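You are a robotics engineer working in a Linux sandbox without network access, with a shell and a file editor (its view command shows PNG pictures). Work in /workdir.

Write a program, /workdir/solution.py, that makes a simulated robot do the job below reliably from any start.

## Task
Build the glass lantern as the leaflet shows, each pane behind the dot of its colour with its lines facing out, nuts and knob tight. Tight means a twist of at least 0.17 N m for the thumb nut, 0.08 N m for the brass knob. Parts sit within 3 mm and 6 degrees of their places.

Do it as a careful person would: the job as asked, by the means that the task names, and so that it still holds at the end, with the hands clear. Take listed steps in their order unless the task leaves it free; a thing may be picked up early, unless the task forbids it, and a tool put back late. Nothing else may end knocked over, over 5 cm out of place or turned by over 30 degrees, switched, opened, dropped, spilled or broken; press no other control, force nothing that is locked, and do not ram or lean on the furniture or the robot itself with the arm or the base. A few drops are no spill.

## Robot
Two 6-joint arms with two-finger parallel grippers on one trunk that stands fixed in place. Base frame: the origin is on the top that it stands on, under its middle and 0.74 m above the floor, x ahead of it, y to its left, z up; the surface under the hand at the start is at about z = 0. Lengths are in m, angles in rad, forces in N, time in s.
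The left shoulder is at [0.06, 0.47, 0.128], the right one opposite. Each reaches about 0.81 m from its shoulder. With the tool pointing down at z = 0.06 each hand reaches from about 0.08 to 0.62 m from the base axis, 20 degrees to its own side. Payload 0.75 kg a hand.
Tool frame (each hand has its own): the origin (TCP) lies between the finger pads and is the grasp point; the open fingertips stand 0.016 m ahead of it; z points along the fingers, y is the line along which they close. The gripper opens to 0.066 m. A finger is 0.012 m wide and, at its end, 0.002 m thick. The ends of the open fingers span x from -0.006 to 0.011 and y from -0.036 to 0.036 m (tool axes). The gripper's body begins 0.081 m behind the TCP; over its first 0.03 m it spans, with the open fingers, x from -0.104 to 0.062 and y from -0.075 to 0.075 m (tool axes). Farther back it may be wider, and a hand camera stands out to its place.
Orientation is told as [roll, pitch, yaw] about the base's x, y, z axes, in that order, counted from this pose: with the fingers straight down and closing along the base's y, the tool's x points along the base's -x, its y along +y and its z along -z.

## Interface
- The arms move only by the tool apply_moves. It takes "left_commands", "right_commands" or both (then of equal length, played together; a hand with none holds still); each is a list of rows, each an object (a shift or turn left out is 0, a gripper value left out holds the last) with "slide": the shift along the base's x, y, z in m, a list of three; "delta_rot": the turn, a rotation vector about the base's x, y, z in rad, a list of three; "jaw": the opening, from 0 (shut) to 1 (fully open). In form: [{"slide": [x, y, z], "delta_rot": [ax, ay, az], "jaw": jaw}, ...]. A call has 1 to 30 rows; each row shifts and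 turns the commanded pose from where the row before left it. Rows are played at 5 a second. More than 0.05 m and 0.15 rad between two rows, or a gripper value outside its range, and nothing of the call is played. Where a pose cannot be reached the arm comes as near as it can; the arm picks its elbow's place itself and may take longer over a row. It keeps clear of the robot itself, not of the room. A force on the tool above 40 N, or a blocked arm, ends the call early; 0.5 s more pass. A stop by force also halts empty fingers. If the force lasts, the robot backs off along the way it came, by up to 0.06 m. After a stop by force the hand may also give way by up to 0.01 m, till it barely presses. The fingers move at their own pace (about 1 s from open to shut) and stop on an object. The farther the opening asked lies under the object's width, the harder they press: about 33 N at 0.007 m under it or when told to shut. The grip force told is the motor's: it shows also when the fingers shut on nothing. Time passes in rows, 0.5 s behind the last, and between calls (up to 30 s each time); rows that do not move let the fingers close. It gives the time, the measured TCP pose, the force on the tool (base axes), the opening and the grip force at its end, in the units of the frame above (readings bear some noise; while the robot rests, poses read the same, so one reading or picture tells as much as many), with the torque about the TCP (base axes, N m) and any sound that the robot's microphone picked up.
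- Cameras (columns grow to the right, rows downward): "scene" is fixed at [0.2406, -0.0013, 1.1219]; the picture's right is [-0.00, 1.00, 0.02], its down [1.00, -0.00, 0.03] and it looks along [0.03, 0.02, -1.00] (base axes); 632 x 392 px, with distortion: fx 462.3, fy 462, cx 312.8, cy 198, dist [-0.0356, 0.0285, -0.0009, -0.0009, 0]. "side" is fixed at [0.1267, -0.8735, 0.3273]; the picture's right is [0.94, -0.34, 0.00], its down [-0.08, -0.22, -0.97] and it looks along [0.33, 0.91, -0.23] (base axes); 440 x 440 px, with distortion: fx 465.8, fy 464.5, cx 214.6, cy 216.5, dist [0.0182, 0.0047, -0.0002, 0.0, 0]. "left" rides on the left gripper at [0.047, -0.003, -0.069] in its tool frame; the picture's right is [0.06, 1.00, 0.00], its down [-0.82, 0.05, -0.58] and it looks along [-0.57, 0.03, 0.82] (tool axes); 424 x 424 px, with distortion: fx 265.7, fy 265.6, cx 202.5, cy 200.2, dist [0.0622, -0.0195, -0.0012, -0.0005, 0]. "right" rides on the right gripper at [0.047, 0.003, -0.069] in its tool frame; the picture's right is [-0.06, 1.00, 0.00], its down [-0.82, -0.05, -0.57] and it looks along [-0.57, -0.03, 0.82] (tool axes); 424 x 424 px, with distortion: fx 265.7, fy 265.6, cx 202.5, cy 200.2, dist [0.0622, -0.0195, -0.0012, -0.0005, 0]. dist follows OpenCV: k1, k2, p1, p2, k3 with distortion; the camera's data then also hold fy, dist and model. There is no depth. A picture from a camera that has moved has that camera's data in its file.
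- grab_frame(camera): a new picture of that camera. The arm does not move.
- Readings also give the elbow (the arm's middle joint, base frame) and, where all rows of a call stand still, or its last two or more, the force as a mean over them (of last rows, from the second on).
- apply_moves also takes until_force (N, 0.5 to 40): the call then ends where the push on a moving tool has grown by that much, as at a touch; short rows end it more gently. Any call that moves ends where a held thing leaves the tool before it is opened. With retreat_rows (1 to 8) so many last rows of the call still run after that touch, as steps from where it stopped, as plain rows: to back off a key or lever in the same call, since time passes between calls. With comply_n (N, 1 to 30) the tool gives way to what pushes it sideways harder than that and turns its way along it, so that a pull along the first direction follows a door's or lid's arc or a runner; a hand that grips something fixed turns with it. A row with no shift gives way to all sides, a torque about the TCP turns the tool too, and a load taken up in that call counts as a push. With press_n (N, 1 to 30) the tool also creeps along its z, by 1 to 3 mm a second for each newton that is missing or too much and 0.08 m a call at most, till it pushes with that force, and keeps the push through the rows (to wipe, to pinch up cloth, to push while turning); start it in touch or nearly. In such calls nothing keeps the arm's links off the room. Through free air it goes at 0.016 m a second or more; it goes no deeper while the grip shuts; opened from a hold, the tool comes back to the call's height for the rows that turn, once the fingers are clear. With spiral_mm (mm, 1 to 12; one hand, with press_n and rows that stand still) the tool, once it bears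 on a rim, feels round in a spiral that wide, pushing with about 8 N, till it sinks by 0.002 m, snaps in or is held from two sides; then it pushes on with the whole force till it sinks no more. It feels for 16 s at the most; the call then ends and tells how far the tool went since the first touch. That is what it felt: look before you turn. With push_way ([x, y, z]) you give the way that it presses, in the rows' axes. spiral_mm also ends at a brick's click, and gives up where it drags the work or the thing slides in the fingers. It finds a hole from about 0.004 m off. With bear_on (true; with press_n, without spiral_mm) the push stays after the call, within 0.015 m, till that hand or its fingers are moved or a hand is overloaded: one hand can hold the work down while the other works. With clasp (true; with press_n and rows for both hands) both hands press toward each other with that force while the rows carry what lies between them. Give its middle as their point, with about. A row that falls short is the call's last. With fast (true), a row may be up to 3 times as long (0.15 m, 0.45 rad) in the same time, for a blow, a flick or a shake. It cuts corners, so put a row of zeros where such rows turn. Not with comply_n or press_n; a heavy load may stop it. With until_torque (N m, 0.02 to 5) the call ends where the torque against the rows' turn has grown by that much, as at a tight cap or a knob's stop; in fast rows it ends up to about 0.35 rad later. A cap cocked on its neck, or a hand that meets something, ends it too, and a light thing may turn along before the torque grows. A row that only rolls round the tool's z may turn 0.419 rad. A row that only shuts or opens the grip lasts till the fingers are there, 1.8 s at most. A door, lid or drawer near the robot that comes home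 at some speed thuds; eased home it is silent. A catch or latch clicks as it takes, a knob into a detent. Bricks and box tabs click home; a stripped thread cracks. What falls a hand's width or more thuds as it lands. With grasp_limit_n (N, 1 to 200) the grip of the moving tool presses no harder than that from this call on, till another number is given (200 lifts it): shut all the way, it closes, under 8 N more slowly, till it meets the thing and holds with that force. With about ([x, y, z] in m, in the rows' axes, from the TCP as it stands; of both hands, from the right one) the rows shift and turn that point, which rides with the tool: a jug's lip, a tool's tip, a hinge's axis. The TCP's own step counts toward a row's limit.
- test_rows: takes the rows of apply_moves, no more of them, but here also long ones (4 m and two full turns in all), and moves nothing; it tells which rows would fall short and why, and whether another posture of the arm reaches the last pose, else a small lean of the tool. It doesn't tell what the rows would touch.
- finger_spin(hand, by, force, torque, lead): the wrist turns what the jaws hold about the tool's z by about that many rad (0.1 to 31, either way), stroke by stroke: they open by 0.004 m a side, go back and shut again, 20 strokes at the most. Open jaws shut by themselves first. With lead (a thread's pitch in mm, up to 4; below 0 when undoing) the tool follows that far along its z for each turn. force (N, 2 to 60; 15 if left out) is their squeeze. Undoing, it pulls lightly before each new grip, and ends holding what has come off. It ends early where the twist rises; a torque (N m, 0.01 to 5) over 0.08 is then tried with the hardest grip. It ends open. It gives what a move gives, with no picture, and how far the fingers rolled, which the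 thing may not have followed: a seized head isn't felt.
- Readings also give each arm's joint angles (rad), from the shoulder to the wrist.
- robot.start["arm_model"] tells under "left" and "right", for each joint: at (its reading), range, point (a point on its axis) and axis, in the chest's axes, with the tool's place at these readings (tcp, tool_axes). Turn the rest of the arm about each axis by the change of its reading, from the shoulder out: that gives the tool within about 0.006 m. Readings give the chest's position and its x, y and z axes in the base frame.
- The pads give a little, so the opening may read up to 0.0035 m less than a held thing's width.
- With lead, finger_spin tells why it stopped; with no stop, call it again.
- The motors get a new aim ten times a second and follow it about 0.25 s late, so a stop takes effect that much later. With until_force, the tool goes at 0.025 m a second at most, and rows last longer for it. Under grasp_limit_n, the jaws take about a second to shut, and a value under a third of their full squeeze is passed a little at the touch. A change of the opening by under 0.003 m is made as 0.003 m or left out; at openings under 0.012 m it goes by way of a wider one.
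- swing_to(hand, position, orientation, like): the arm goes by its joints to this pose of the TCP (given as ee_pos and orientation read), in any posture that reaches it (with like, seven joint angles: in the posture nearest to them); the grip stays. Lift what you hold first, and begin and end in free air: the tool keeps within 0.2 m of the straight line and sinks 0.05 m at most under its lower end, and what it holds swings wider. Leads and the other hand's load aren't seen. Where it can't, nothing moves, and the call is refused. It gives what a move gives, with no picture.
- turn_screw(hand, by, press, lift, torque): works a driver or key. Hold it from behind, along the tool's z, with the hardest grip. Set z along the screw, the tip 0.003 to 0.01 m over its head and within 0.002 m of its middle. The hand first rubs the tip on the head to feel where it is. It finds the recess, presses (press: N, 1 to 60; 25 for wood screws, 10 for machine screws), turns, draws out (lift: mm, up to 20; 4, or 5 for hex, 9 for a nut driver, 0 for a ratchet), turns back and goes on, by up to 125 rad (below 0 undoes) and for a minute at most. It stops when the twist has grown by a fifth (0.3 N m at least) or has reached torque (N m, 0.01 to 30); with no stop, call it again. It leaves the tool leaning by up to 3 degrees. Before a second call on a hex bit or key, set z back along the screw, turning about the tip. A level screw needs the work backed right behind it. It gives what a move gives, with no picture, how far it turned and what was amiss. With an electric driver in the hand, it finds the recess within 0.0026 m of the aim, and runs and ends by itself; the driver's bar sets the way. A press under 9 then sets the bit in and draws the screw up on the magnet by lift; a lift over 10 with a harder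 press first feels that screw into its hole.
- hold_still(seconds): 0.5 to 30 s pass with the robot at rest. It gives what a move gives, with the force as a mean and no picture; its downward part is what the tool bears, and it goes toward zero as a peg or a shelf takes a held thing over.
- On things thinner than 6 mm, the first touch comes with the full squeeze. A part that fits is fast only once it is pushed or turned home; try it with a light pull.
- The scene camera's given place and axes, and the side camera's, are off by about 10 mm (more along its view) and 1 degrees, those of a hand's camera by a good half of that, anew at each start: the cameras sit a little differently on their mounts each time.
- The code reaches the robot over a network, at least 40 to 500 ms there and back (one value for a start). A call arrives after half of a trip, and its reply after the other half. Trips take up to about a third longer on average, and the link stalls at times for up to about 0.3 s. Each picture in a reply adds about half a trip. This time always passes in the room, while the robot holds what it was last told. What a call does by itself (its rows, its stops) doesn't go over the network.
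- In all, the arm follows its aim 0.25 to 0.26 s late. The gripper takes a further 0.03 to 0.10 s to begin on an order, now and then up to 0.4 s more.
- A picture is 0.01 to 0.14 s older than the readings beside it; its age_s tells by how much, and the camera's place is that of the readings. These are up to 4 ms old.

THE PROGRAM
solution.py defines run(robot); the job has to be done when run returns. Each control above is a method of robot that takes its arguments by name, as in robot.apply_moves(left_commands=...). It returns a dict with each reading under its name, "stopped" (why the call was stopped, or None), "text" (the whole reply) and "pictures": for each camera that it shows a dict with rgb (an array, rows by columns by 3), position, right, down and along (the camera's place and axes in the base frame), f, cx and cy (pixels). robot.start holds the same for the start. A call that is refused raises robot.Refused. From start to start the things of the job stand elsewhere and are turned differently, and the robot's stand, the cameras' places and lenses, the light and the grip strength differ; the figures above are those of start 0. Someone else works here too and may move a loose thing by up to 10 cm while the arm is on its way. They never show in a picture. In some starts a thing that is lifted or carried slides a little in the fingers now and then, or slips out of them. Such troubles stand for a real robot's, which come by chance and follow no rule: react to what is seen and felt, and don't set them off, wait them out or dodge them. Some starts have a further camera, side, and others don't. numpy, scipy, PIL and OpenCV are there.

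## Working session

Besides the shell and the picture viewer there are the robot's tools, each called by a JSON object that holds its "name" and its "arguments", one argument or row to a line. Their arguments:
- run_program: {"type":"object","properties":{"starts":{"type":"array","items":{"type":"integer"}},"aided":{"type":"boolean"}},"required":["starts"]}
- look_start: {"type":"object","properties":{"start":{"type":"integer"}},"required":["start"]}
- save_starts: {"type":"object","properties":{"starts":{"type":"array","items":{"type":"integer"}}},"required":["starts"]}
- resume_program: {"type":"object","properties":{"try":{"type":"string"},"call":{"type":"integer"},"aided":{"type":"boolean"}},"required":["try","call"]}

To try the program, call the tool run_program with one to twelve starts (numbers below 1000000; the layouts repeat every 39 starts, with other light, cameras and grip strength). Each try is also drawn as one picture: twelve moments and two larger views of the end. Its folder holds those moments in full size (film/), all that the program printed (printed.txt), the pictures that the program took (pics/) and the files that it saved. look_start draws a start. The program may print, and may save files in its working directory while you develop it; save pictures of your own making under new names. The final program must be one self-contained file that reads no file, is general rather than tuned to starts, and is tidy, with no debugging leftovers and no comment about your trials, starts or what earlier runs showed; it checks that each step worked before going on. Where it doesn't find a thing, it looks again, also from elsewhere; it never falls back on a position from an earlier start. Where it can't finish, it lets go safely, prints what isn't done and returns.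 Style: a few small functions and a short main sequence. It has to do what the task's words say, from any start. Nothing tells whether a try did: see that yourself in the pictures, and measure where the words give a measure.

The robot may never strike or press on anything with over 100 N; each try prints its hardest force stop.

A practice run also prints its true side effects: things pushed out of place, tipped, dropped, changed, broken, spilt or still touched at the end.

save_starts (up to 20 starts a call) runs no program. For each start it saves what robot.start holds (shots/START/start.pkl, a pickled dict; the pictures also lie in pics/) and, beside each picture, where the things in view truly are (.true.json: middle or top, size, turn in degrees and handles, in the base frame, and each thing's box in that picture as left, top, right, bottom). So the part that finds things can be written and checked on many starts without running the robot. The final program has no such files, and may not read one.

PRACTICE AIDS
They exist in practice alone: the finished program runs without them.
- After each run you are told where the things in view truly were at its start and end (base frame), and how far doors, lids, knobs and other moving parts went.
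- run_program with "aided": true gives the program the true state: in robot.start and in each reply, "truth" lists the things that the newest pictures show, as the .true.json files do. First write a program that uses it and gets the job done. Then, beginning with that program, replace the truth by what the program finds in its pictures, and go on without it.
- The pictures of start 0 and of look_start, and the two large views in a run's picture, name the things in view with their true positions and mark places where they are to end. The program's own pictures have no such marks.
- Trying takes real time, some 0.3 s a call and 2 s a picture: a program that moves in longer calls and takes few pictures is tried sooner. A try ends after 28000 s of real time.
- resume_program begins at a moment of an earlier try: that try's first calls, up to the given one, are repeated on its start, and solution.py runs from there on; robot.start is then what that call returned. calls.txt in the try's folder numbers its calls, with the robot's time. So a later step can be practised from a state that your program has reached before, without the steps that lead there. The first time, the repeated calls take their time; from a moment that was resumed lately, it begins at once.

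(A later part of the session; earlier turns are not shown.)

```bash
cd /workdir && cat src/a_geometry.py src/b_arm.py
```

```text
"""Builds the glass lantern with two arms, guided by 3-D outline models fitted to the pictures.

Poses are 4 x 4 matrices in the base frame. A part's own origin is the middle of its underside.
"""
import collections
import copy
import functools
import itertools

import cv2
import numpy as np
from numpy.linalg import inv, norm
from scipy import ndimage
from scipy.optimize import least_squares, linear_sum_assignment
from scipy.spatial import ConvexHull
from scipy.spatial.transform import Rotation

X, Y, Z = np.eye(3)
DOWN = np.diag([-1.0, 1.0, -1.0])
SIXTH = np.pi / 3


class Trouble(Exception):
    """A step did not work out."""


# ---------------------------------------------------------------- geometry

def rot(vector):
    return cv2.Rodrigues(np.array(vector, float))[0]


def pose(position=(0, 0, 0), axes=np.eye(3)):
    T = np.eye(4)
    T[:3, :3], T[:3, 3] = axes, position
    return T


def motion(six):
    return pose(six[:3], rot(six[3:]))


def six_of(T):
    return np.r_[T[:3, 3], Rotation.from_matrix(T[:3, :3]).as_rotvec()]


def upright(position, yaw=0.0):
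    return pose(position, rot(Z * yaw))


def lifted(T, height):
    return pose(Z * height) @ T


def turned_about(T, pivot, vector):
    return pose(pivot, rot(vector)) @ pose(-pivot) @ T


def carry(T, points):
    return points @ T[:3, :3].T + T[:3, 3]


def heading(angle):
    return np.stack([np.cos(angle), np.sin(angle), np.zeros_like(angle)], -1)


def bearing(vector):
    return np.arctan2(vector[1], vector[0])


def wrap(angle, period=2 * np.pi):
    return (angle + period / 2) % period - period / 2


def apart(A, B):
    """Level distance between the origins of two poses."""
    return norm(A[:2, 3] - B[:2, 3])


def tool_axes(azimuth, lean=np.zeros(3)):
    """Fingers down and the camera facing the azimuth, then tipped by the level rotation vector lean."""
    return rot(lean) @ rot(Z * azimuth) @ DOWN


def tipping(towards, angle):
    """The lean that points the fingers by an angle towards an azimuth."""
    return angle * heading(towards - np.pi / 2)


def lean_of(T):
    axis = np.cross(-Z, T[:3, 2])
    return axis * np.arctan2(norm(axis), -T[2, 2]) / max(norm(axis), 1e-12)


class Solid:
    """A convex body, kept as its bounding planes and as points along its edges."""

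    def __init__(self, corners):
        corners = np.array(corners, float)
        hull = ConvexHull(corners)
        self.planes = hull.equations[np.unique(hull.equations.round(6), axis=0, return_index=True)[1]]
        touches = np.abs(corners @ self.planes[:, :3].T + self.planes[:, 3]) < 1e-6
        points = np.vstack([np.linspace(corners[i], corners[j], 2 + int(norm(corners[i] - corners[j]) / 0.01))
                            for i, j in itertools.combinations(hull.vertices, 2)
                            if (touches[i] & touches[j]).sum() > 1])
        self.points = points[np.unique((points / 0.006).round(), axis=0, return_index=True)[1]]
        self.middle = corners.mean(0)
        self.radius = norm(corners - self.middle, axis=1).max()

    def at(self, T):
        moved = copy.copy(self)
        moved.planes, moved.points, moved.middle = self.planes @ inv(T), carry(T, self.points), carry(T, self.middle)
        return moved

    def distance(self, points):
        return (points @ self.planes[:, :3].T + self.planes[:, 3]).max(-1)

    def hides(self, points, eye, margin):
        """Which of the points lie behind the body, grown by the margin, as seen from the eye."""
        outside = points @ self.planes[:, :3].T + self.planes[:, 3] - margin
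        rate = (eye - points) @ self.planes[:, :3].T
        crossing = -outside / np.where(rate == 0, 1e-12, rate)
        return np.where(rate < 0, crossing, 0).max(1).clip(0) < np.where(rate < 0, 1, crossing).min(1).clip(None, 1)


def box(xs, ys, zs):
    return Solid(list(itertools.product(xs, ys, zs)))


def lathe(profile, at=np.zeros(3), sides=12):
    """A convex body of revolution from (radius, height) pairs."""
    around = heading(np.arange(sides) * 2 * np.pi / sides)
    return Solid(np.vstack([at + r * around + z * Z for r, z in profile]))


def gap(bodies, obstacles, enough=0.03):
    """The least distance between two lists of solids, as far as it is less than enough."""
    for a, b in itertools.product(bodies, obstacles):
        if b.distance(a.middle) - a.radius < enough and a.distance(b.middle) - b.radius < enough:
            enough = min(enough, a.distance(b.points).min(), b.distance(a.points).min())
    return enough


# ---------------------------------------------------------------- the arms

JOINT_LOW = np.array([-3.0, -1.5, 0.2, -2.8, 0.3, -3.02])
JOINT_HIGH = np.array([3.0, 1.36, 2.8, 2.8, 2.12, 3.02])
WRIST_REACH = 0.595
OPEN = 0.066
FINGER = Solid([(x * half, y, z) for half, ys, z in [(0.0065, (0, 0.002), 0.016), (0.03, (0.002, 0.025), -0.048),
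                                                     (0.022, (0.002, 0.028), -0.081)] for x in (-1, 1) for y in ys])
HAND = [box((-0.033, 0.033), (-0.078, 0.078), (-0.112, -0.081)),
        box((-0.045, 0.045), (-0.05, 0.05), (-0.24, -0.112)),
        box((0.03, 0.063), (-0.013, 0.013), (-0.11, -0.066)),
        box((-0.105, -0.03), (-0.025, 0.025), (-0.15, -0.09))]
HAND_POINTS = np.vstack([FINGER.points * [side, side, 1] + side * 0.03 * Y for side in (1, -1)] + [part.points for part in HAND])


def fingers(T, opening):
    return [FINGER.at(T @ pose(side * opening / 2 * Y, np.diag([side, side, 1]))) for side in (1, -1)]


def hand(T, opening):
    return fingers(T, opening) + [solid.at(T) for solid in HAND]


def friction(q):
    """The middle and the half width of the band within which a joint does not follow its command."""
    forearm = np.sin(q[1] + q[2])
    load = np.sin(q[1]) + forearm
    return (np.array([0, 3.8 * forearm - 18 * load, -6.8 * forearm, 0, 0, 0]) / 1000,
            np.array([2.2, 4.3 + 10.5 * load, 8.5, 1.7, 4.5, 2]) / 1000)


def give(q):
    """How far the commands must lie beyond the joints for each newton that the upright tool pushes down with."""
    forearm = np.sin(q[1] + q[2])
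    return np.array([0, np.sin(q[1]) + forearm, forearm, 0, 0, 0]) * 0.0023


def rows_between(A, B):
    slide, turn = B[:3, 3] - A[:3, 3], six_of(B @ inv(A))[3:]
    count = 1 + int(max(norm(slide) / 0.048, norm(turn) / 0.145))
    return [{"slide": list(slide / count), "delta_rot": list(turn / count)} for _ in range(count)]


class Arm:
    """One arm, moved in true poses: its joint offsets and its friction are made up for here."""

    def __init__(self, robot, side):
        self.robot, self.side = robot, side
        model = robot.start["arm_model"][side]
        chain = np.vstack([np.array(model["point"])[[1, 3, 5]], model["tcp"]])
        self.shoulder = chain[0] + robot.start["chest position"]
        self.links = norm(np.diff(chain, axis=0), axis=1)
        self.foot = lathe([(0.117, 0), (0.117, 0.07), (0.09, 0.095)], self.shoulder * [1, 1, 0], 24)
        self.offsets, self.shift = np.zeros(6), np.zeros(3)
        self.sightings = []
        self.held = None
        self.grip = None
        self.read(robot.start)
        self.bracket = inv(self.tcp) @ camera_pose(robot.start["pictures"][side])
        self.mount = self.bracket
        self.aim = self.resting_aim

    def forward(self, q):
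        T = pose(self.shoulder, rot(Z * q[0]) @ rot(Y * q[1])) @ pose(Z * self.links[0], rot(Y * q[2]))
        return T @ pose(Z * self.links[1], rot(Z * q[3]) @ rot(Y * q[4])) @ pose(Z * self.links[2], rot(Z * q[5]))

    def wrist(self, T):
        return T[:3, 3] - self.links[2] * T[:3, 2] - self.shoulder

    def joints(self, T):
        wrist, (upper, fore, _) = self.wrist(T), self.links
        elbow = np.arccos(np.clip((wrist @ wrist - upper ** 2 - fore ** 2) / (2 * upper * fore), -1, 1))
        pitch = np.arctan2(norm(wrist[:2]), wrist[2]) - np.arctan2(fore * np.sin(elbow), upper + fore * np.cos(elbow))
        M = (rot(Z * bearing(wrist)) @ rot(Y * (pitch + elbow))).T @ T[:3, :3]
        return np.array([bearing(wrist), pitch, elbow, np.arctan2(M[1, 2], M[0, 2]),
                         np.arccos(np.clip(M[2, 2], -1, 1)), np.arctan2(M[2, 1], -M[2, 0])])

    def readings_for(self, T):
        return wrap(self.joints(T) - self.offsets)

    def reaches(self, T):
        """Whether the joints allow a pose, and the robot does not take it to be too near the arm's own foot."""
        q = self.readings_for(T)
        if self.foot.distance(T[:3, 3]) < 0.1 and self.foot.distance(carry(self.forward(q), HAND_POINTS)).min() < 0:
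            return False
        return norm(self.wrist(T)) < WRIST_REACH + 0.001 and (JOINT_LOW < q).all() and (q < JOINT_HIGH).all()

    def within_reach(self, T, pivot=None):
        """The pose, tipped about the pivot just as far as the arm needs to get there."""
        pivot = T[:3, 3] if pivot is None else pivot
        for _ in range(40):
            wrist = self.wrist(T)
            excess = norm(wrist) - WRIST_REACH
            if excess < 1e-4:
                break
            gain = np.cross(wrist / norm(wrist), wrist + self.shoulder - pivot) * [1, 1, 0]
            T = turned_about(T, pivot, gain / norm(gain) * min(0.05, excess / norm(gain)))
        return T

    def span(self, points):
        """The level distance from the shoulder."""
        return norm((points - self.shoulder)[..., :2], axis=-1)

    def radial(self, position):
        return bearing(position - self.shoulder)

    @property
    def tcp(self):
        return self.forward(self.q + self.offsets)

    @property
    def resting_aim(self):
        """About where the robot itself sets the joints' commands, at the start and after a stop."""
        return self.q + 1.2 * friction(self.q)[0]

    def read(self, reply):
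        axes = Rotation.from_euler("xyz", reply[self.side + "_orientation"]).as_matrix() @ DOWN
        self.reading = pose(reply[self.side + "_ee_pos"], axes)
        self.q = self.joints(pose(self.shift) @ self.reading)
        self.opening = reply[self.side + "_gripper_width"]
        self.reply = reply
        self.carry_along()

    def carry_along(self):
        if self.held:
            self.held.pose = self.tcp @ self.grip

    def attitude(self, T):
        """A pose as position, lean and an azimuth that counts whole turns the way the wrist joint does."""
        lean, q = lean_of(T), self.readings_for(T)
        azimuth = bearing((rot(-lean) @ T[:3, :3] @ DOWN)[:, 0])
        return np.r_[T[:3, 3], lean, q[0] - q[5] + wrap(azimuth - q[0] + q[5])]

    def line(self, A, B, stride=0.035):
        """Evenly spaced poses from A (left out) to B."""
        a, b = self.attitude(A), self.attitude(B)
        count = 1 + int(max(norm((b - a)[:3]) / stride, norm((b - a)[3:]) / 0.12))
        return [self.within_reach(pose(s[:3], tool_axes(s[6], s[3:6]))) for s in np.linspace(a, b, count + 1)[1:]]

    def command(self, rows, **options):
        self.read(self.robot.apply_moves(**{self.side + "_commands": rows}, **options))
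        if self.reply["stopped"] or "out of reach" in self.reply["text"]:
            self.aim = self.resting_aim
            return False
        return True

    def play(self, aims, opening=None, pause=1, **options):
        """Takes the joints' commands through the aims; tells whether nothing stopped it."""
        rows = []
        for aim in aims:
            rows += rows_between(self.forward(self.aim), self.forward(aim))
            self.aim = aim
        rows += [{"slide": [0, 0, 0]} for _ in range(pause)]
        if opening is not None:
            rows[0]["jaw"] = opening / OPEN
        return all(self.command(rows[first:first + 30], **options) for first in range(0, len(rows), 30))

    def follow(self, path, opening=None, learn=0.3):
        """Moves through the poses, and learns this share of what the arm is left off the last one."""
        aims, q = [], self.q
        for T in path:
            goal = self.readings_for(T)
            sag, band = friction(goal)
            aims.append(goal + sag + np.clip(20 * (goal - q), -band, band))
            q = (q + goal) / 2
        if not self.play(aims, opening):
            raise Trouble(self.reply["stopped"] or "the %s arm does not get there" % self.side)
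        self.aim = self.aim - learn * (goal - self.q)

    def go(self, *goals, stride=0.035, **options):
        """Moves in straight lines through the goals, easing into the last."""
        path = [self.tcp]
        for goal in goals:
            path += self.line(path[-1], goal, stride)
        a, b = self.attitude(path[-2]), self.attitude(path[-1])
        if norm(a - b) > 0.008:
            path[-1:-1] = [pose(s[:3], tool_axes(s[6], s[3:6])) for s in (b + 0.4 * (a - b), b + 0.1 * (a - b))]
        self.follow(path[1:], **options)

    def alight(self, T):
        """Comes down on a pose from above, the last of the way by what the readings show to be left."""
        self.go(*[self.within_reach(lifted(T, height)) for height in (0.01, 0.0025)], stride=0.01)
        for _ in range(5):
            if (self.tcp - T)[2, 3] < 0.0009 or not self.play([self.aim + 0.8 * (self.readings_for(T) - self.q)]):
                break

    def relax(self):
        """Takes back any push, by commanding the pose that the arm is in."""
        self.play([self.q + friction(self.q)[0]])

    def jaws(self, opening, force=None):
        limit = {} if force is None else {"grasp_limit_n": force}
        self.command([{"jaw": opening / OPEN}], **limit)
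```

```bash
cd /workdir && cat src/c_vision.py src/d_shapes.py src/e_calibrate.py
```

```text
# ---------------------------------------------------------------- pictures

def camera_pose(picture):
    axes = np.array([picture["right"], picture["down"], picture["along"]]).T
    return pose(picture["position"], Rotation.from_matrix(axes).as_matrix())


def sample(image, uv):
    uv = uv.astype(np.float32)
    return cv2.remap(image, uv[..., 0], uv[..., 1], cv2.INTER_CUBIC, borderMode=cv2.BORDER_REPLICATE)


def grain_of(image, faint):
    """How clearly an edge runs through each pixel, as a vector at twice the angle of its normal."""
    smooth = np.log(cv2.GaussianBlur(image.clip(0), (0, 0), 0.7) + 40)
    gx, gy = (cv2.Sobel(smooth, cv2.CV_32F, *order) for order in ((1, 0), (0, 1)))
    xx, yy, xy = (cv2.transform(a * b, np.ones((1, 3))) for a, b in ((gx, gx), (gy, gy), (gx, gy)))
    return np.dstack([xx - yy, 2 * xy]) / (xx + yy + faint)[..., None]


def tint_of(rgb):
    """Red over green, green over blue, and brightness, as logarithms."""
    return np.log(rgb.clip(0) + 12) @ np.array([[1, 0, 0], [-1, 1, 1], [0, -1, 0]], np.float32)


class View:
    """A picture with its lens, its camera's pose and, in the camera's frame, the fingers that hide some of it."""

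    def __init__(self, picture):
        self.image = picture["rgb"].astype(np.float32)
        self.focal = np.array([picture["f"], picture.get("fy", picture["f"])])
        self.centre = np.array([picture["cx"], picture["cy"]])
        self.distortion = np.array(picture.get("dist", np.zeros(5)), float)
        self.pose = camera_pose(picture)
        self.blinds = []

    def project(self, points):
        p = carry(inv(self.pose), points)
        x, y = np.moveaxis(p[..., :2] / np.maximum(p[..., 2:], 1e-3), -1, 0).clip(-3, 3)
        k1, k2, p1, p2, k3 = self.distortion
        r = np.minimum(x * x + y * y, 2)
        bulge = 1 + r * (k1 + r * (k2 + r * k3))
        return self.centre + self.focal * np.stack([x * bulge + 2 * p1 * x * y + p2 * (r + 2 * x * x),
                                                    y * bulge + 2 * p2 * x * y + p1 * (r + 2 * y * y)], -1)

    def rays(self, uv):
        flat = cv2.undistortPoints(((uv - self.centre) / self.focal).reshape(-1, 1, 2), np.eye(3), self.distortion)
        return np.c_[flat.reshape(-1, 2), np.ones(len(flat))] @ self.pose[:3, :3].T

    def grain(self):
        return cv2.GaussianBlur(grain_of(self.image, 0.1), (0, 0), 1.2)

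    def unhidden(self):
        """A mask of the pixels that the blinds leave free."""
        height, width = self.image.shape[:2]
        uv = np.stack(np.meshgrid(np.arange(2.0, width, 4), np.arange(2.0, height, 4)), -1)
        free = self.shows(self.pose[:3, 3] + self.rays(uv)).reshape(uv.shape[:2]).astype(np.float32)
        return cv2.resize(cv2.erode(free, np.ones((3, 3))), (width, height))

    def frames(self, uv):
        return ((uv > 3) & (uv < np.array(self.image.shape[1::-1]) - 4)).all(-1)

    def shows(self, points, others=()):
        seen, local = self.frames(self.project(points)), carry(inv(self.pose), points)
        for solid in self.blinds:
            seen[seen] = ~solid.hides(local[seen], 0 * Z, 0.0015)
        for solid in others:
            seen[seen] = ~solid.hides(points[seen], self.pose[:3, 3], 0.0005)
        return seen


# An outline is an array with a row for each point on an edge: the point, the edge's direction, a direction
# across it, and whether the picture gets brighter (1) or darker (-1) that way, or may do either (0).

def circle(radius, height, count, change=0, at=np.zeros(3)):
    angles = (np.arange(count) + 0.5) * 2 * np.pi / count
    out = heading(angles)
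    return np.c_[at + radius * out + height * Z, heading(angles + np.pi / 2), out, np.full(count, change)]


def segment(a, b, across, count, change=0):
    a, b = np.array(a, float), np.array(b, float)
    share = (np.arange(count)[:, None] + 0.5) / count
    return np.c_[a + share * (b - a), np.tile(np.r_[(b - a) / norm(b - a), across, change], (count, 1))]


def flanks(profile, eye, count, change=0, at=np.zeros(3)):
    """The silhouette of a body of revolution."""
    lines, eye = [np.zeros((0, 10))], eye - at
    for (r0, z0), (r1, z1) in zip(profile, profile[1:]):
        cosine = (r0 + (r1 - r0) * (eye[2] - z0) / (z1 - z0 + 1e-9)) / (norm(eye[:2]) + 1e-9)
        for side in (1, -1) if abs(cosine) < 1 else ():
            out = heading(bearing(eye) + side * np.arccos(cosine))
            lines.append(segment(at + r0 * out + z0 * Z, at + r1 * out + z1 * Z, out, count, change))
    return np.vstack(lines)


def outline_in(view, shape, T, others=()):
    """What a view shows of a shape's outline at a pose: points, pixels, normals and brightness changes."""
    eye = carry(inv(T), view.pose[:3, 3])
    outline = shape.outline(eye)
    for solid in () if shape.clear else shape.solids:
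        outline = outline[~solid.hides(outline[:, :3], eye, -0.0002)]
    outline = outline[view.shows(carry(T, outline[:, :3]), others)]
    points = carry(T, outline[:, :3])
    uv = view.project(points)
    along, across = (view.project(points + 1e-4 * outline[:, i:i + 3] @ T[:3, :3].T) - uv for i in (3, 6))
    normal = along[:, ::-1] * [1, -1] / (norm(along, axis=1, keepdims=True) + 1e-12)
    return points, uv, normal * np.where((normal * across).sum(1) < 0, -1, 1)[:, None], outline[:, 9]


def nearest_edges(view, uv, normal, change, span):
    """For each pixel, how far along its normal the likeliest edge lies, and how clear that edge is."""
    steps = np.arange(-span - 1, span + 1.01, 0.5)
    line = uv[:, None] + steps[:, None] * normal[:, None]
    profile = sum(sample(view.image, line + side * normal[:, None, ::-1] * [1, -1]) for side in (-1, 0, 1)) / 3
    slope = profile[:, 2:] - profile[:, :-2]
    strength = norm(slope, axis=2) * (change[:, None] * slope.sum(2) >= 0)
    strength *= 100 / (profile[:, 1:-1].max(2).clip(0) + 40)
    before, peak, after, steps = strength[:, :-2], strength[:, 1:-1], strength[:, 2:], steps[2:-2]
    score = np.minimum(peak, 25) * ((peak >= before) & (peak > after)) * np.exp(-(steps / span) ** 2)
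    best = np.arange(len(uv)), score.argmax(1)
    bend = np.minimum(before[best] - 2 * peak[best] + after[best], -1e-6)
    clarity = np.clip((peak[best] - 3) / 12, 0, 1) * (score[best] > 0)
    return (steps[best[1]] + 0.25 * (before[best] - after[best]) / bend) * (clarity > 0), clarity


# A body is a list of parts or views that move as one, with the expected error along and about a frame's axes.
Body = collections.namedtuple("Body", "things frame freedom")
FIXED = 1e-5


def edge_terms(view, part, bodies, others, span):
    """For each point seen of a part's outline: how the bodies' motions shift it, and the nearest edge."""
    points, uv, normal, change = outline_in(view, part.shape, part.pose, others)
    if not len(points):
        return np.zeros((0, 6 * len(bodies) + 2))
    pull = np.stack([((view.project(points + 1e-5 * axis) - uv) * normal).sum(1) / 1e-5 for axis in (X, Y, Z)], 1)
    slopes = [((part in things) - (view in things)) * slope @ frame[:3, :3]
              for things, frame, _ in bodies for slope in (pull, np.cross(points - frame[:3, 3], pull))]
    return np.column_stack(slopes + list(nearest_edges(view, uv, normal, change, span)))


def adjust(views, parts, bodies, spans=(8, 5, 3, 2, 2), others=()):
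    """Moves the bodies till the parts' outlines lie on the edges in the views.

    Gives for each part how well each of its points has met an edge, and the information matrix."""
    prior = np.diag(np.concatenate([body.freedom for body in bodies]) ** -2)
    bodies, x = list(bodies), np.zeros(len(prior))
    for span in spans:
        solids = {part: part.solids for part in parts} if len(parts) > 1 else {}
        screens = [[solid for other in solids if other is not part for solid in solids[other]] for part in parts]
        terms = [np.vstack([edge_terms(view, part, bodies, screen + list(others), span) for view in views])
                 for part, screen in zip(parts, screens)]
        rows = np.vstack(terms)
        J, offset, clarity, dx = rows[:, :-2], rows[:, -2], rows[:, -1], 0 * x
        for _ in range(4):
            weight = 2 * clarity / (1 + (3 * (offset - J @ dx) / span) ** 2) ** 2
            information = J.T @ (J * weight[:, None]) + prior
            dx = np.linalg.solve(information, J.T @ (weight * offset) - prior @ x)
        x += dx
        for index, (body, step) in enumerate(zip(bodies, dx.reshape(-1, 6))):
            bodies[index] = body._replace(frame=body.frame @ motion(step))
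            for thing in body.things:
                thing.pose = bodies[index].frame @ inv(body.frame) @ thing.pose
    return [(np.abs(rows[:, -2] - rows[:, :-2] @ dx) < 1) * np.sqrt(rows[:, -1]) for rows in terms], information


def share_of(hits):
    return hits.sum() / max(len(hits), 10)


def fit(views, part, T, freedom, frame=None, spans=(8, 5, 3, 2, 2), others=()):
    """The pose near T that fits a part to the views, the share of its outline found and the information matrix."""
    part = copy.copy(part)
    part.pose = T
    hits, information = adjust(views, [part], [Body([part], T if frame is None else frame, freedom)], spans, others)
    return part.pose, share_of(hits[0]), information


def scan(views, shape, T, reach, others=(), count=4):
    """The shifts of a pose, up to the reach along each axis, that put most of the outline on edges."""
    step = min(3 * norm(view.pose[:3, 3] - carry(T, shape.solids[0].middle)) / view.focal[0] for view in views)
    axes = [np.linspace(-r, r, 1 + 2 * min(int(r / step + 0.5), 16)) * (r > step / 2) for r in reach]
    shifts = np.stack(np.meshgrid(*axes, indexing="ij"), -1)
    score = np.zeros(shifts.shape[:3])
    for view in views:
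        points, _, normal, _ = outline_in(view, shape, T, others)
        for point, (nx, ny) in list(zip(points, normal))[::1 + len(points) // 150]:
            u, v = np.moveaxis(view.project(point + shifts).round().astype(int), -1, 0)
            grain = view.grain[v.clip(0, len(view.grain) - 1), u.clip(0, view.grain.shape[1] - 1)]
            score += grain @ [nx * nx - ny * ny, 2 * nx * ny]
    peaks = score == ndimage.maximum_filter(score, 3)
    return [pose(shift) @ T for shift in shifts[peaks][np.argsort(-score[peaks])[:count]]]


# ---------------------------------------------------------------- the parts

COLOURS = ["red", "orange", "yellow", "green", "blue", "purple"]
BASE_RADIUS, BASE_TOP, RAIL_TOP = 0.0954, 0.02, 0.0246
POST_HEIGHT, PANE_HEIGHT, RING_HEIGHT = 0.106, 0.1, 0.008
RING_RADIUS, RING_BORE, ROD_CIRCLE = 0.088, 0.03, 0.072
PANE_CIRCLE = ROD_CIRCLE * np.cos(SIXTH / 2)
RODS = [ROD_CIRCLE * heading((k + 0.5) * SIXTH) for k in range(6)]
ROD_TOPS = [0.131, 0.143] * 3


class Shape:
    def __init__(self, outline, *solids, clear=False):
        self.outline, self.solids, self.clear = outline, solids, clear


def rim(radius, near, far, eye, count, change=0):
    """A circle that lies at one height on the eye's side, and at another beyond."""
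    line = circle(radius, far, count, change)
    line[line[:, 6:9] @ eye > radius, 2] = near
    return line


def base_outline(eye):
    lines = [rim(BASE_RADIUS, 0.0017, BASE_TOP - 0.0033, eye, 90, 1)]
    for k in range(6):
        out, along = heading(k * SIXTH), heading(k * SIXTH + np.pi / 2)
        lines.append(circle(0.0096, BASE_TOP + 0.0003, 14, -1, 0.08 * out))
        for side in (1, -1):
            middle = (PANE_CIRCLE + side * 0.002) * out + RAIL_TOP * Z
            lines.append(segment(middle - 0.026 * along, middle + 0.026 * along, side * out, 8, -1))
    return np.vstack(lines)


def rods_outline(eye):
    lines = [base_outline(eye)]
    for rod, top in zip(RODS, ROD_TOPS):
        lines += [flanks([(0.003, 0.03), (0.003, 0.122)], eye, 8, at=rod), circle(0.0021, top, 6, at=rod),
                  flanks([(0.003, 0.126), (0.003, top - 0.001)], eye, int((top - 0.124) / 0.002), at=rod)]
    return np.vstack(lines)


def post_outline(eye):
    """The grooves open a sixth of a turn to either side of the post's x axis."""
    skin = np.vstack([circle(0.012, POST_HEIGHT, 40), circle(0.012, 0, 24),
                      flanks([(0.012, 0), (0.012, POST_HEIGHT)], eye, 20)])
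    lines, top = [circle(0.0034, POST_HEIGHT, 14, 1)], POST_HEIGHT * Z
    for angle in (SIXTH, -SIXTH):
        out, along = heading(angle), heading(angle + np.pi / 2)
        skin = skin[skin[:, 6:9] @ out < 0.95]
        lines.append(segment(0.006 * out - 0.003 * along + top, 0.006 * out + 0.003 * along + top, out, 6))
        for wall in (0.0035 * along, -0.0035 * along):
            lines.append(segment(0.0067 * out + wall + top, 0.011 * out + wall + top, -wall / norm(wall), 6))
            lines.append(segment(0.0115 * out + wall, 0.0115 * out + wall + top, -wall / norm(wall), 6))
    return np.vstack(lines + [skin])


def pane_outline(eye):
    """The lined face looks along the pane's y axis."""
    lines, top = [], PANE_HEIGHT * Z
    for side in (1, -1):
        face, end = side * 0.003 * Y, side * 0.029 * X
        for level in (0 * Z, top):
            lines.append(segment(level + face - 0.028 * X, level + face + 0.028 * X, side * Y, 16))
            lines.append(segment(level + end - 0.002 * Y, level + end + 0.002 * Y, side * X, 4))
        lines += [segment(end + edge, end + edge + top, side * X, 12) for edge in (face, -face)]
    return np.vstack(lines)


def ring_outline(eye):
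    lines = [rim(RING_RADIUS, 0.0006, RING_HEIGHT - 0.0006, eye, 160), rim(RING_BORE, RING_HEIGHT, 0, eye, 60)]
    return np.vstack(lines + [circle(0.0036, RING_HEIGHT, 16, 1, rod) for rod in RODS])


def cup_outline(eye):
    foot = circle(0.0242, 0, 36)
    return np.vstack([foot[foot[:, 6:9] @ eye > 0.025], circle(0.025, 0.032, 36), circle(0.0219, 0.032, 36),
                      circle(0.022, 0.0055, 36), flanks([(0.0242, 0), (0.025, 0.032)], eye, 8)])


def turned_shape(profiles, circles):
    """A shape from convex (radius, height) profiles and its sharp rims as (radius, height)."""
    rims = [circle(r, z, 12 + int(r * 900)) for r, z in circles]
    return Shape(lambda eye: np.vstack(rims + [flanks(profile, eye, 8) for profile in profiles]),
                 *[lathe(profile, sides=16) for profile in profiles])


SHAPES = {
    "base": Shape(base_outline, lathe([(BASE_RADIUS, 0), (BASE_RADIUS, BASE_TOP - 0.0033)], sides=24),
                  *[lathe([(0.003, BASE_TOP), (0.003, top)], rod, 6) for rod, top in zip(RODS, ROD_TOPS)]),
    "cup": Shape(cup_outline, lathe([(0.0242, 0), (0.025, 0.032)], sides=16), clear=True),
    "candle": turned_shape([[(0.02, 0), (0.02, 0.0485)]], [(0.02, 0), (0.02, 0.0485)]),
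    "post": Shape(post_outline, lathe([(0.012, 0), (0.012, POST_HEIGHT)])),
    "pane": Shape(pane_outline, box((-0.029, 0.029), (-0.003, 0.003), (0, PANE_HEIGHT))),
    "ring": Shape(ring_outline, lathe([(RING_RADIUS, 0), (RING_RADIUS, RING_HEIGHT)], sides=36), clear=True),
    "nut": turned_shape([[(0.0125, 0), (0.0125, 0.012)]], [(0.0125, 0), (0.0125, 0.012), (0.003, 0.012)]),
    "cap": turned_shape([[(0.034, 0.006), (0.034, 0.0075)], [(0.0213, 0), (0.0213, 0.0267)],
                         [(0.026, 0.0267), (0.003, 0.0376)], [(0.003, 0.0376), (0.003, 0.0445)]],
                        [(0.034, 0.0075), (0.026, 0.0267)]),
    "knob": turned_shape([[(0.0085, 0), (0.0085, 0.0105)], [(0.0125, 0.0105), (0.0125, 0.023), (0.001, 0.0295)]],
                         [(0.0085, 0), (0.0125, 0.0105), (0.0125, 0.023)]),
}


class Part:
    def __init__(self, kind, T, colour=None):
        self.kind, self.shape, self.pose, self.colour = kind, SHAPES[kind], T, colour
        self.seated, self.seat, self.home = kind == "base", None, None

    @property
    def radius(self):
        return norm(self.shape.solids[0].points[:, :2], axis=1).max()

    @property
    def solids(self):
        return [solid.at(self.pose) for solid in self.shape.solids]


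def solids_of(parts):
    return [solid for part in parts for solid in part.solids]


# ---------------------------------------------------------------- looking and calibrating

Sighting = collections.namedtuple("Sighting", "view seen weight place")


def hand_view(arm, picture):
    """The view of a hand's camera, at its true pose."""
    view = View(picture)
    view.told, view.reading = view.pose, arm.reading
    arm.q = arm.joints(view.told @ inv(arm.bracket))
    arm.carry_along()
    view.pose = arm.tcp @ arm.mount
    view.blinds = fingers(inv(arm.mount), arm.opening)
    return view


def snap(arm):
    return hand_view(arm, arm.robot.grab_frame(camera=arm.side)["pictures"][arm.side])


def viewpoint(arm, target, azimuth, lean, distance, ahead=0.35):
    """A tool pose whose camera sees the target at an angle ahead of the way that the fingers point."""
    axes = tool_axes(azimuth, lean)
    eye = target - distance * axes @ [-np.sin(ahead), 0, np.cos(ahead)]
    return arm.within_reach(pose(eye - axes @ arm.mount[:3, 3], axes), target)


def match_readings(arm):
    """Finds the camera's bracket and the steady shift between the readings and the places told with pictures."""
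    views = [sighting.view for sighting in arm.sightings]
    terms = np.vstack([np.c_[view.reading[:3, :3], np.eye(3)] for view in views] + [0.1 * np.eye(6)[3:]])
    sums = np.concatenate([(view.told - view.reading)[:3, 3] for view in views] + [np.zeros(3)])
    place, arm.shift = np.linalg.lstsq(terms, sums, rcond=None)[0].reshape(2, 3)
    axes = Rotation.from_matrix([(inv(view.reading) @ view.told)[:3, :3] for view in views]).mean()
    arm.bracket = pose(place, axes.as_matrix())


def calibrate(arms, places):
    """Solves for the joint offsets, the cameras' mounts and the places where the base has stood."""
    starts = [upright(T[:3, 3] * [1, 1, 0], bearing(T[:3, 0])) for T in places]
    spread = np.r_[np.tile([0.03] * 6 + [0.005] * 3 + [0.01] * 3, 2), np.tile([0.05, 0.05, 0.2], len(places))]
    joints = [[arm.joints(sighting.view.told @ inv(arm.bracket)) for sighting in arm.sightings] for arm in arms]

    def unpack(x):
        return x[:24].reshape(2, 2, 6), [T @ upright([a, b, 0], c) for T, (a, b, c) in zip(starts, x[24:].reshape(-1, 3))]

    def misfit(x):
        errors, poses = unpack(x)
        return np.concatenate([x / spread] + [
            weight @ six_of(inv(arm.forward(q + offsets) @ arm.bracket @ motion(shift) @ seen) @ poses[place])
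            for arm, (offsets, shift), angles in zip(arms, errors, joints)
            for q, (_, seen, weight, place) in zip(angles, arm.sightings)])

    errors, places[:] = unpack(least_squares(misfit, 0 * spread, x_scale=spread, loss="soft_l1", f_scale=2).x)
    for arm, (offsets, shift) in zip(arms, errors):
        arm.offsets, arm.mount = offsets, arm.bracket @ motion(shift)


def record_sighting(arm, view, T, information, place):
    floor = np.diag([2e-4] * 3 + [5e-4] * 3) ** 2
    weight = np.linalg.cholesky(inv(inv(information) + floor)).T
    arm.sightings.append(Sighting(view, inv(view.pose) @ T, weight, place))
    match_readings(arm)
```

```bash
cd /workdir && cat src/f_bench.py src/g_find.py
```

```text
# ---------------------------------------------------------------- the bench

CELL = 0.002
CELLS = np.dstack(np.meshgrid(np.arange(-0.03, 0.82, CELL), np.arange(-0.64, 0.64, CELL), [0.0], indexing="ij"))
LOW_THINGS = Solid([(x, y, z) for x in (-0.1, 0.9) for y in (-0.9, 0.9) for z in (0, 0.05)])


class Bench:
    """The arms, and all that is known to stand on the table."""

    def __init__(self, robot):
        self.arms = [Arm(robot, "left"), Arm(robot, "right")]
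        self.base = Part("base", pose())
        self.parts, self.places, self.dots = [], [], []
        self.stands = [lathe([(0.046, 0), (0.046, 0.05)]), lathe([(0.022, 0), (0.022, 0.6)])]
        self.stands += [lathe([(0.1, 0), (0.1, 0.07), (0.08, 0.1)], arm.shoulder * [1, 1, 0]) for arm in self.arms]
        self.walls = []
        self.clutter = np.ones(CELLS.shape[:2])
        self.surveys = 0
        self.builder, self.watcher, self.workpiece = self.arms[0], None, None
        self.mismatch = pose()

    @property
    def fixtures(self):
        return self.stands + self.walls

    def obstacles(self, *without):
        return self.fixtures + solids_of(part for part in self.parts if part not in without)

    def other(self, arm):
        return self.arms[arm is self.arms[0]]

    def nearer_arm(self, T):
        return min(self.arms, key=lambda arm: arm.span(T[:3, 3]))

    def loose(self, kind):
        return [part for part in self.parts if part.kind == kind and not part.seated]

    def seated(self, kind):
        return [part for part in self.parts if part.kind == kind and part.seated]

    @property
    def built(self):
        return [part for part in self.parts if part.seated]

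    def from_clutter(self, points):
        """How far points on the table are from the holders and from things that are no part of the job."""
        cells = np.moveaxis((points - CELLS[0, 0])[..., :2] / CELL, -1, 0)
        return ndimage.map_coordinates(self.clutter, cells, order=1, mode="nearest")

    def room(self, points, *without):
        """How far points on the table are from anything at all."""
        distances = [solid.distance(points + Z * 0.007) for solid in self.obstacles(*without)]
        return np.min(distances + [self.from_clutter(points)], axis=0)

    def shift_lantern(self, change):
        for part in self.built:
            part.pose = change @ part.pose


def load_of(arm, T, opening):
    """The hand and what it holds, at a pose, with room for that to slide down in the fingers."""
    held = [solid.at(lifted(T @ arm.grip, -slide)) for solid in arm.held.shape.solids for slide in (0, 0.012)] if arm.held else []
    return hand(T, opening) + held


def park_pose(arm):
    return pose(arm.shoulder * [1, 1.17, 0] + [0.19, 0, 0.28], tool_axes(0.0))


def route(bench, arm, goal):
    """Corners of a way to the goal that rises, crosses over everything and comes down."""
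    other, start, ways = bench.other(arm), arm.tcp, []
    obstacles = bench.obstacles(arm.held) + [LOW_THINGS] + hand(other.tcp, other.opening)
    homeward = (park_pose(arm) - (start + goal) / 2)[:3, 3] * [1, 1, 0]
    for detour, height in itertools.product((0 * X, homeward / 4, homeward / 2, 0.1 * X), (0.1, 0.15, 0.19, 0.23, 0.27, 0.31)):
        corners = [arm.within_reach(lifted(T, max(0, height - T[2, 3]))) for T in (start, goal)]
        if detour.any():
            line = arm.line(*corners)
            corners.insert(1, arm.within_reach(pose(detour) @ line[len(line) // 2]))
        path = [T for pair in zip(corners, corners[1:]) for T in arm.line(*pair)]
        room = 0.03
        for T in path:
            room = gap(load_of(arm, T, OPEN), obstacles, room) if arm.reaches(T) else -1
            if room < 0:
                break
        ways.append((room, corners))
        if room > 0.022:
            break
    room, corners = max(ways, key=lambda way: round(way[0] / 0.003))
    if room < 0:
        raise Trouble("no free way for the %s arm" % arm.side)
    return corners + [goal] * int(corners[-1][2, 3] > goal[2, 3] + 0.001)


def park(bench, arm):
    if apart(arm.tcp, park_pose(arm)) > 0.05:
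        arm.go(*route(bench, arm, park_pose(arm)), opening=None if arm.held else OPEN)


def travel(bench, arm, goal, **options):
    bench.watcher = None
    park(bench, bench.other(arm))
    arm.go(*route(bench, arm, goal), **options)


def first_free(bench, arm, poses, others=()):
    """The first of some poses that the open hand can take with room to spare."""
    obstacles = bench.obstacles() + [LOW_THINGS] + list(others)
    for T in poses:
        if arm.reaches(T) and (arm.wrist(T) + arm.shoulder)[0] > 0.03 and gap(hand(T, OPEN), obstacles) > 0.025:
            return T
    raise Trouble("the %s hand has no room to look from" % arm.side)


# ---------------------------------------------------------------- finding things

Look = collections.namedtuple("Look", "count levels top radius tint share")
LOOKS = {
    "base": Look(1, [0], 0.017, BASE_RADIUS, (-0.12, -0.2, -0.8), 0.6),
    "ring": Look(1, [0.016], RING_HEIGHT, RING_RADIUS, (0.15, -0.05, -0.8), 0.4),
    "post": Look(6, [0.014], POST_HEIGHT, 0.012, (0.19, -0.03, -1.15), 0.62),
    "pane": Look(6, [0.012], PANE_HEIGHT, 0.003, None, 0.47),
    "cap": Look(1, [0], 0.0075, 0.034, (0.55, 0.3, -0.6), 0.55),
    "candle": Look(1, [0], 0.0485, 0.02, (-0.13, -0.19, 0.2), 0.5),
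    "cup": Look(1, [0], 0.032, 0.0235, (-0.06, -0.09, -0.14), 0.33),
    "nut": Look(3, [0, 0.014], 0.012, 0.0125, (0.05, 0.4, -0.15), 0.55),
    "knob": Look(1, [0], 0.02, 0.0125, (0.09, 0.45, -0.35), 0.55),
}
HUES = {"red": -0.1, "orange": 0.95, "yellow": 1.55, "green": 2.2, "blue": -2.05, "purple": -1.2}
LEAFLET = (0.19, 0.42, 0.21)


def wood_tint(view):
    """The tint of the table top in a view: that of the brighter half of what it shows at table level."""
    cells = CELLS[20:260:4, 20:-20:4].reshape(-1, 3)
    uv = view.project(cells[view.shows(cells)])
    if len(uv) < 20:
        uv = np.argwhere(view.unhidden[::8, ::8] > 0.9)[:, ::-1] * 8
    tints = tint_of(sample(view.image, uv[None])[0])
    return np.median(tints[tints[:, 2] >= np.median(tints[:, 2])], axis=0)


class Survey:
    """Views from above, laid over each other on level planes: what is at a plane's height comes out sharp."""

    def __init__(self, views):
        self.views, self.layers = views, {}
        for view in views:
            view.wood = wood_tint(view)

    def from_above(self, height):
        """For each view: its picture on the plane, and how well it sees each cell."""
        cells = cv2.resize(CELLS, None, fx=0.2, fy=0.2, interpolation=cv2.INTER_AREA) + height * Z
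        for view in self.views:
            ray = view.pose[:3, 3] - cells
            weight = 0.09 * ray[..., 2] ** 4 / norm(ray, axis=2) ** 6
            maps = cv2.resize(np.dstack([view.project(cells), weight]).astype(np.float32), CELLS.shape[1::-1])
            yield view, sample(view.image, maps), maps[..., 2] * sample(view.unhidden, maps).clip(0, 1)

    def layer(self, height):
        """The mean grain and the mean tint, against the wood's, on a plane."""
        if height not in self.layers:
            total, weights = 0, 0.02
            for view, image, weight in self.from_above(height):
                total = total + np.dstack([grain_of(image, 0.3), tint_of(image) - view.wood]) * weight[..., None]
                weights = weights + weight
            self.layers[height] = np.split(total / weights[..., None], [2], axis=2)
        return self.layers[height]

    def covered(self):
        """The cells where the views agree that something other than the bare table is seen."""
        odd, weights = 0, 0.002
        for view, image, weight in self.from_above(0.004):
            red, green, bright = np.moveaxis(cv2.GaussianBlur(tint_of(image) - view.wood, (0, 0), 1), -1, 0)
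            odd = odd + weight * ((abs(red - 0.25 * green) > 0.06) | (abs(green - 0.1) > 0.27) | (bright < -0.8))
            weights = weights + weight
        return odd > 0.6 * weights

    def nearest(self, point, count):
        """The views that show a point best."""
        views = [view for view in self.views if view.shows(point[None])[0] and norm(view.pose[:3, 3] - point) < 0.65]
        return sorted(views, key=lambda view: norm((view.pose[:3, 3] - point) * [1.5, 1.5, 1]))[:count]

    def tints(self, points):
        """The tints of some neighbouring points in each of the nearest views."""
        views = [view for view in self.nearest(points.mean(0), 9) if view.shows(points).all()][:5]
        return np.array([tint_of(sample(view.image, view.project(points)[None])[0]) - view.wood for view in views]
                        or [0 * points])


def votes(grain, outline, yaws=(0,)):
    """For each cell, how much of a level outline lies on edges when its origin is there, and at which yaw."""
    size, maps = int(norm(outline[:, :2], axis=1).max() / CELL) + 2, []
    for yaw in yaws:
        kernels = np.zeros((2, 2 * size + 1, 2 * size + 1), np.float32)
        points, normals = (outline[:, i:i + 3] @ rot(Z * yaw).T for i in (0, 6))
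        for (x, y, _), (nx, ny, _) in zip((points / CELL).round().astype(int) + size, normals):
            kernels[:, x, y] += np.array([ny * ny - nx * nx, 2 * nx * ny]) / len(outline)
        maps.append(sum(cv2.filter2D(grain[..., i].copy(), -1, kernels[i], borderType=cv2.BORDER_CONSTANT) for i in (0, 1)))
    return np.max(maps, axis=0), np.array(yaws)[np.argmax(maps, axis=0)]


def disc_mean(image, radius):
    disc = cv2.getStructuringElement(cv2.MORPH_ELLIPSE, (2 * int(radius / CELL) + 1,) * 2).astype(np.float32)
    return cv2.filter2D(image, -1, disc / disc.sum())


def peaks(score, count):
    spots = np.argwhere(score == ndimage.maximum_filter(score, 17))
    return [tuple(spot) for spot in spots[np.argsort(-score[tuple(spots.T)])[:count]]]


def proposals(survey, kind, count):
    """Likely poses of a kind of part, the likeliest first, each with its score."""
    look, found = LOOKS[kind], []
    for level in look.levels:
        grain, tint = survey.layer(level + look.top)
        if kind == "pane":
            top = np.vstack([segment(side * Y - 0.028 * X, side * Y + 0.028 * X, Y, 28) for side in (0.003, -0.003)])
            score, yaw = votes(grain, top, np.arange(0, np.pi, np.pi / 30))
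            score += 0.4 * norm(disc_mean(tint, 0.002)[..., :2], axis=2).clip(0, 0.7)
        else:
            score, yaw = votes(grain, circle(look.radius, 0, 120))
            score -= norm((disc_mean(tint, 0.8 * look.radius) - look.tint) * [1, 0.7, 0.4], axis=2)
        found += [(score[spot], upright(CELLS[spot] + level * Z, yaw[spot])) for spot in peaks(score, count)]
    return sorted(found, key=lambda pair: -pair[0])[:count]


def has_hole(survey, T, top):
    """Whether the middle of a brass part's top is much darker than the rest of it."""
    spots = np.vstack([circle(r, top, 8)[:, :3] for r in (0.0007, 0.002, 0.0035, 0.007)])
    brightness = survey.tints(carry(T, spots))[..., 2]
    return np.median(np.median(brightness[:, 24:], axis=1) - brightness[:, :24].min(1)) > 0.55


def is_clear(survey, T, top):
    """Whether the wood's own colour shows through a part."""
    red, _, bright = np.median(survey.tints(carry(T, circle(0.014, top, 12)[:, :3])), axis=(0, 1))
    return -0.2 < red < 0.06 and bright > -0.6


def examine(survey, kind, T):
    """Fits a part to the nearest views; gives its pose and the share of its outline that they show."""
    look, part, turns = LOOKS[kind], Part(kind, T), HANDLING[kind].turns
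    views = survey.nearest(carry(T, look.top * Z), 4)
    if not views:
        return T, 0
    yaws = {"post": np.arange(12) * np.pi / 6, "ring": np.arange(20) * SIXTH / 20}.get(kind, [0])
    freedom = [0.003, 0.003, 0.002, FIXED, FIXED, 0.2 if turns else FIXED]
    T = max((fit(views, part, T @ upright(0 * Z, yaw), freedom, spans=(4, 3, 2)) for yaw in yaws), key=lambda x: x[1])[0]
    if kind in ("nut", "knob") and has_hole(survey, T, look.top) != (kind == "nut"):
        return T, 0
    if kind == "cup" and not is_clear(survey, T, look.top):
        return T, 0
    return T, np.mean([fit([view], part, T, [0.0015] * 3 + [FIXED] * 3, spans=(3, 2, 2))[1] for view in views])


def find_parts(bench, survey, kind, count):
    """Up to so many parts of a kind that stand where nothing else is known to be."""
    look, found = LOOKS[kind], []
    for score, T in proposals(survey, kind, 3 * look.count + 6):
        top = carry(T, look.top * Z)
        if score > -0.05 and all(solid.distance(top) > 0.004 for solid in bench.obstacles()):
            if apart(T, bench.base.pose) > BASE_RADIUS:
                T, share = examine(survey, kind, T)
                found += [(share + score / 2, T)] if share > look.share else []
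    parts = []
    for _, T in sorted(found, key=lambda pair: -pair[0]):
        if all(apart(T, part.pose) > 0.02 for part in parts):
            parts.append(Part(kind, T))
    return parts[:count]


def name_colours(tints, names):
    """Gives each of the tints another of the names, by its hue."""
    misfit = [[abs(wrap(bearing(tint) - HUES[name])) ** 2 for name in names] for tint in tints]
    return [names[index] for index in linear_sum_assignment(misfit)[1]]


def read_panes(survey, panes, names):
    tops = segment([-0.02, 0, PANE_HEIGHT], [0.02, 0, PANE_HEIGHT], Y, 9)[:, :3]
    tints = [np.median(survey.tints(carry(pane.pose, tops)), axis=(0, 1)) for pane in panes]
    for pane, colour in zip(panes, name_colours(tints, names)):
        pane.colour = colour


def lines_on(view, T):
    """How clearly thin upright lines show near the top of the face that looks along a pane's y axis."""
    face = np.arange(-0.023, 0.0231, 0.0005)[:, None, None] * X + 0.003 * Y + np.arange(0.076, 0.092, 0.002)[:, None] * Z
    profile = np.log(sample(view.image, view.project(carry(T, face))).clip(0) + 20).mean((1, 2))
    return np.sort(np.abs(profile - ndimage.median_filter(profile, 17, mode="nearest")))[-8:].mean()


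def read_dots(survey, base):
    spot = circle(0.003, BASE_TOP, 6)[:, :3]
    tints = [np.median(survey.tints(carry(base.pose, spot + 0.08 * heading(k * SIXTH))), axis=(0, 1)) for k in range(6)]
    return name_colours(tints, COLOURS)


def rod_lengths(survey, base):
    """For each rod, how clearly it goes on above the height of the short ones."""
    scores = np.zeros(6)
    for view, k in itertools.product(survey.views, range(6)):
        stretch = Shape(lambda eye: flanks([(0.003, 0.134), (0.003, 0.141)], eye, 4, at=RODS[k]))
        _, uv, normal, _ = outline_in(view, stretch, base.pose)
        for (u, v), (nx, ny) in zip(uv.round().astype(int), normal):
            scores[k] += view.grain[v, u] @ [nx * nx - ny * ny, 2 * nx * ny]
    return scores


def landmarks(bench, *without):
    """The parts by whose edges the lantern is told, and the solids of all the others."""
    marks = [part for part in bench.built if part.kind in ("base", "post", "ring", "cap") and part not in without]
    return marks, solids_of(part for part in bench.parts if part not in marks + list(without))


def find_lantern(bench, survey):
    """Finds anew where the base stands with all that is built on it."""
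    yaw, trials = bearing(bench.base.pose[:3, 0]), []
    spots = [bench.base.pose] + [T for _, T in proposals(survey, "base", 4)]
    for turn, spot in itertools.product(np.array([0, 1, -1, 2, -2, 3]) * SIXTH / 7, spots):
        bench.shift_lantern(upright(spot[:3, 3], yaw + turn) @ inv(bench.base.pose))
        views, (marks, others) = survey.nearest(carry(spot, 0.05 * Z), 5), landmarks(bench)
        if views:
            body = Body(bench.built, bench.base.pose, [0.01, 0.01, 0.001, FIXED, FIXED, 0.1])
            hits, _ = adjust(views, marks, [body], (8, 5, 3, 3), others)
            trials.append((share_of(np.concatenate(hits)), bench.base.pose))
            if trials[-1][0] > 0.6:
                break
    bench.shift_lantern(max(trials, key=lambda trial: trial[0])[1] @ inv(bench.base.pose))


def find_wall(survey):
    """The wall behind the table: the last long straight edge across it."""
    edge = np.vstack([segment(0.25 * side * Y, 0.52 * side * Y, X, 100) for side in (1, -1)])
    score, yaw = (values[:, len(CELLS[0]) // 2] for values in votes(survey.layer(0)[0], edge, np.arange(-4, 5) * 0.007))
    row = np.argmax(score * (CELLS[:, 0, 0] > 0.62))
    return box((0, 0.1), (-1, 1), (0, 0.7)).at(upright(CELLS[row, 0, 0] * X, yaw[row]))


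def find_leaflet(survey):
    """The leaflet's stand, a tent whose foot is a rectangle of white card."""
    depth, width, height = LEAFLET
    grain, tint = survey.layer(0)
    foot = np.vstack([segment(-width / 2 * Y, width / 2 * Y, X, 200)] + [
        segment(side * Y, side * Y + depth * X, Y, 80) for side in (width / 2, -width / 2)])
    score, yaw = votes(grain, foot, np.arange(-0.3, 0.301, 0.015))
    card = cv2.boxFilter((tint[..., 1] < -0.15) * (tint[..., 2] > -0.6) * 1.0, -1, (int(width / CELL), 40), anchor=(-1, 0))
    spot = peaks(score + 0.5 * card, 1)[0]
    tent = Solid([(x, y, z) for x, z in ((0, 0), (depth, 0), (0.65 * depth, height)) for y in (-width / 2, width / 2)])
    return tent.at(upright(CELLS[spot], yaw[spot]))


def find_clutter(bench, survey):
    """For each cell, the distance to whatever else covers the table: holders, and things that are no part of the job."""
    mask = survey.covered()
    for solid in bench.fixtures + solids_of(part for part in bench.parts if part.pose[2, 3] < 0.006):
        mask[mask] = solid.distance(CELLS[mask] + solid.points[:, 2].min() * Z + 0.001 * Z) > 0.01
    return CELL * ndimage.distance_transform_edt(~ndimage.binary_opening(mask, np.ones((7, 7))))


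def survey_poses(arm, round_):
    """Where a hand goes to look over its half of the table; each round looks from somewhat other places."""
    inward = -np.sign(arm.shoulder[1])
    fan = np.array([76, 50, 24, -2]) - 9 * (round_ % 2)
    stations = [(0.42, 0.29, 0, a) for a in fan] + [(0.2, 0.29, 0, a) for a in fan[::-1]] + [(0.47, 0.29, 2.5, a) for a in fan]
    stations += [(0.23, 0.22, 2.7, a) for a in fan[::-1]]
    swing = -0.35 * (round_ % 3)
    return [arm.within_reach(pose(arm.shoulder * [1, 1, 0] + radius * heading(inward * np.radians(angle)) + height * Z,
                                  tool_axes(inward * (np.radians(angle) + turn + swing))))
            for radius, height, turn, angle in stations]


def take_stock(bench):
    """Looks over the whole table, and finds anew every part that is not yet in its place."""
    views = []
    for arm in bench.arms:
        for T in survey_poses(arm, bench.surveys):
            if arm.reaches(T) and gap(hand(T, OPEN), bench.fixtures) > 0.02:
                travel(bench, arm, T, opening=OPEN)
                views.append(snap(arm))
    bench.surveys += 1
    read_table(bench, Survey(views))


def read_table(bench, survey):
    bench.walls = [find_wall(survey), find_leaflet(survey)]
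    bench.parts = bench.built
    find_lantern(bench, survey)
    for kind, look in LOOKS.items():
        if len(bench.seated(kind)) < look.count:
            bench.parts += find_parts(bench, survey, kind, look.count - len(bench.seated(kind)))
    if bench.loose("pane"):
        taken = [pane.colour for pane in bench.seated("pane")]
        read_panes(survey, bench.loose("pane"), [colour for colour in COLOURS if colour not in taken])
    bench.clutter = find_clutter(bench, survey)
```

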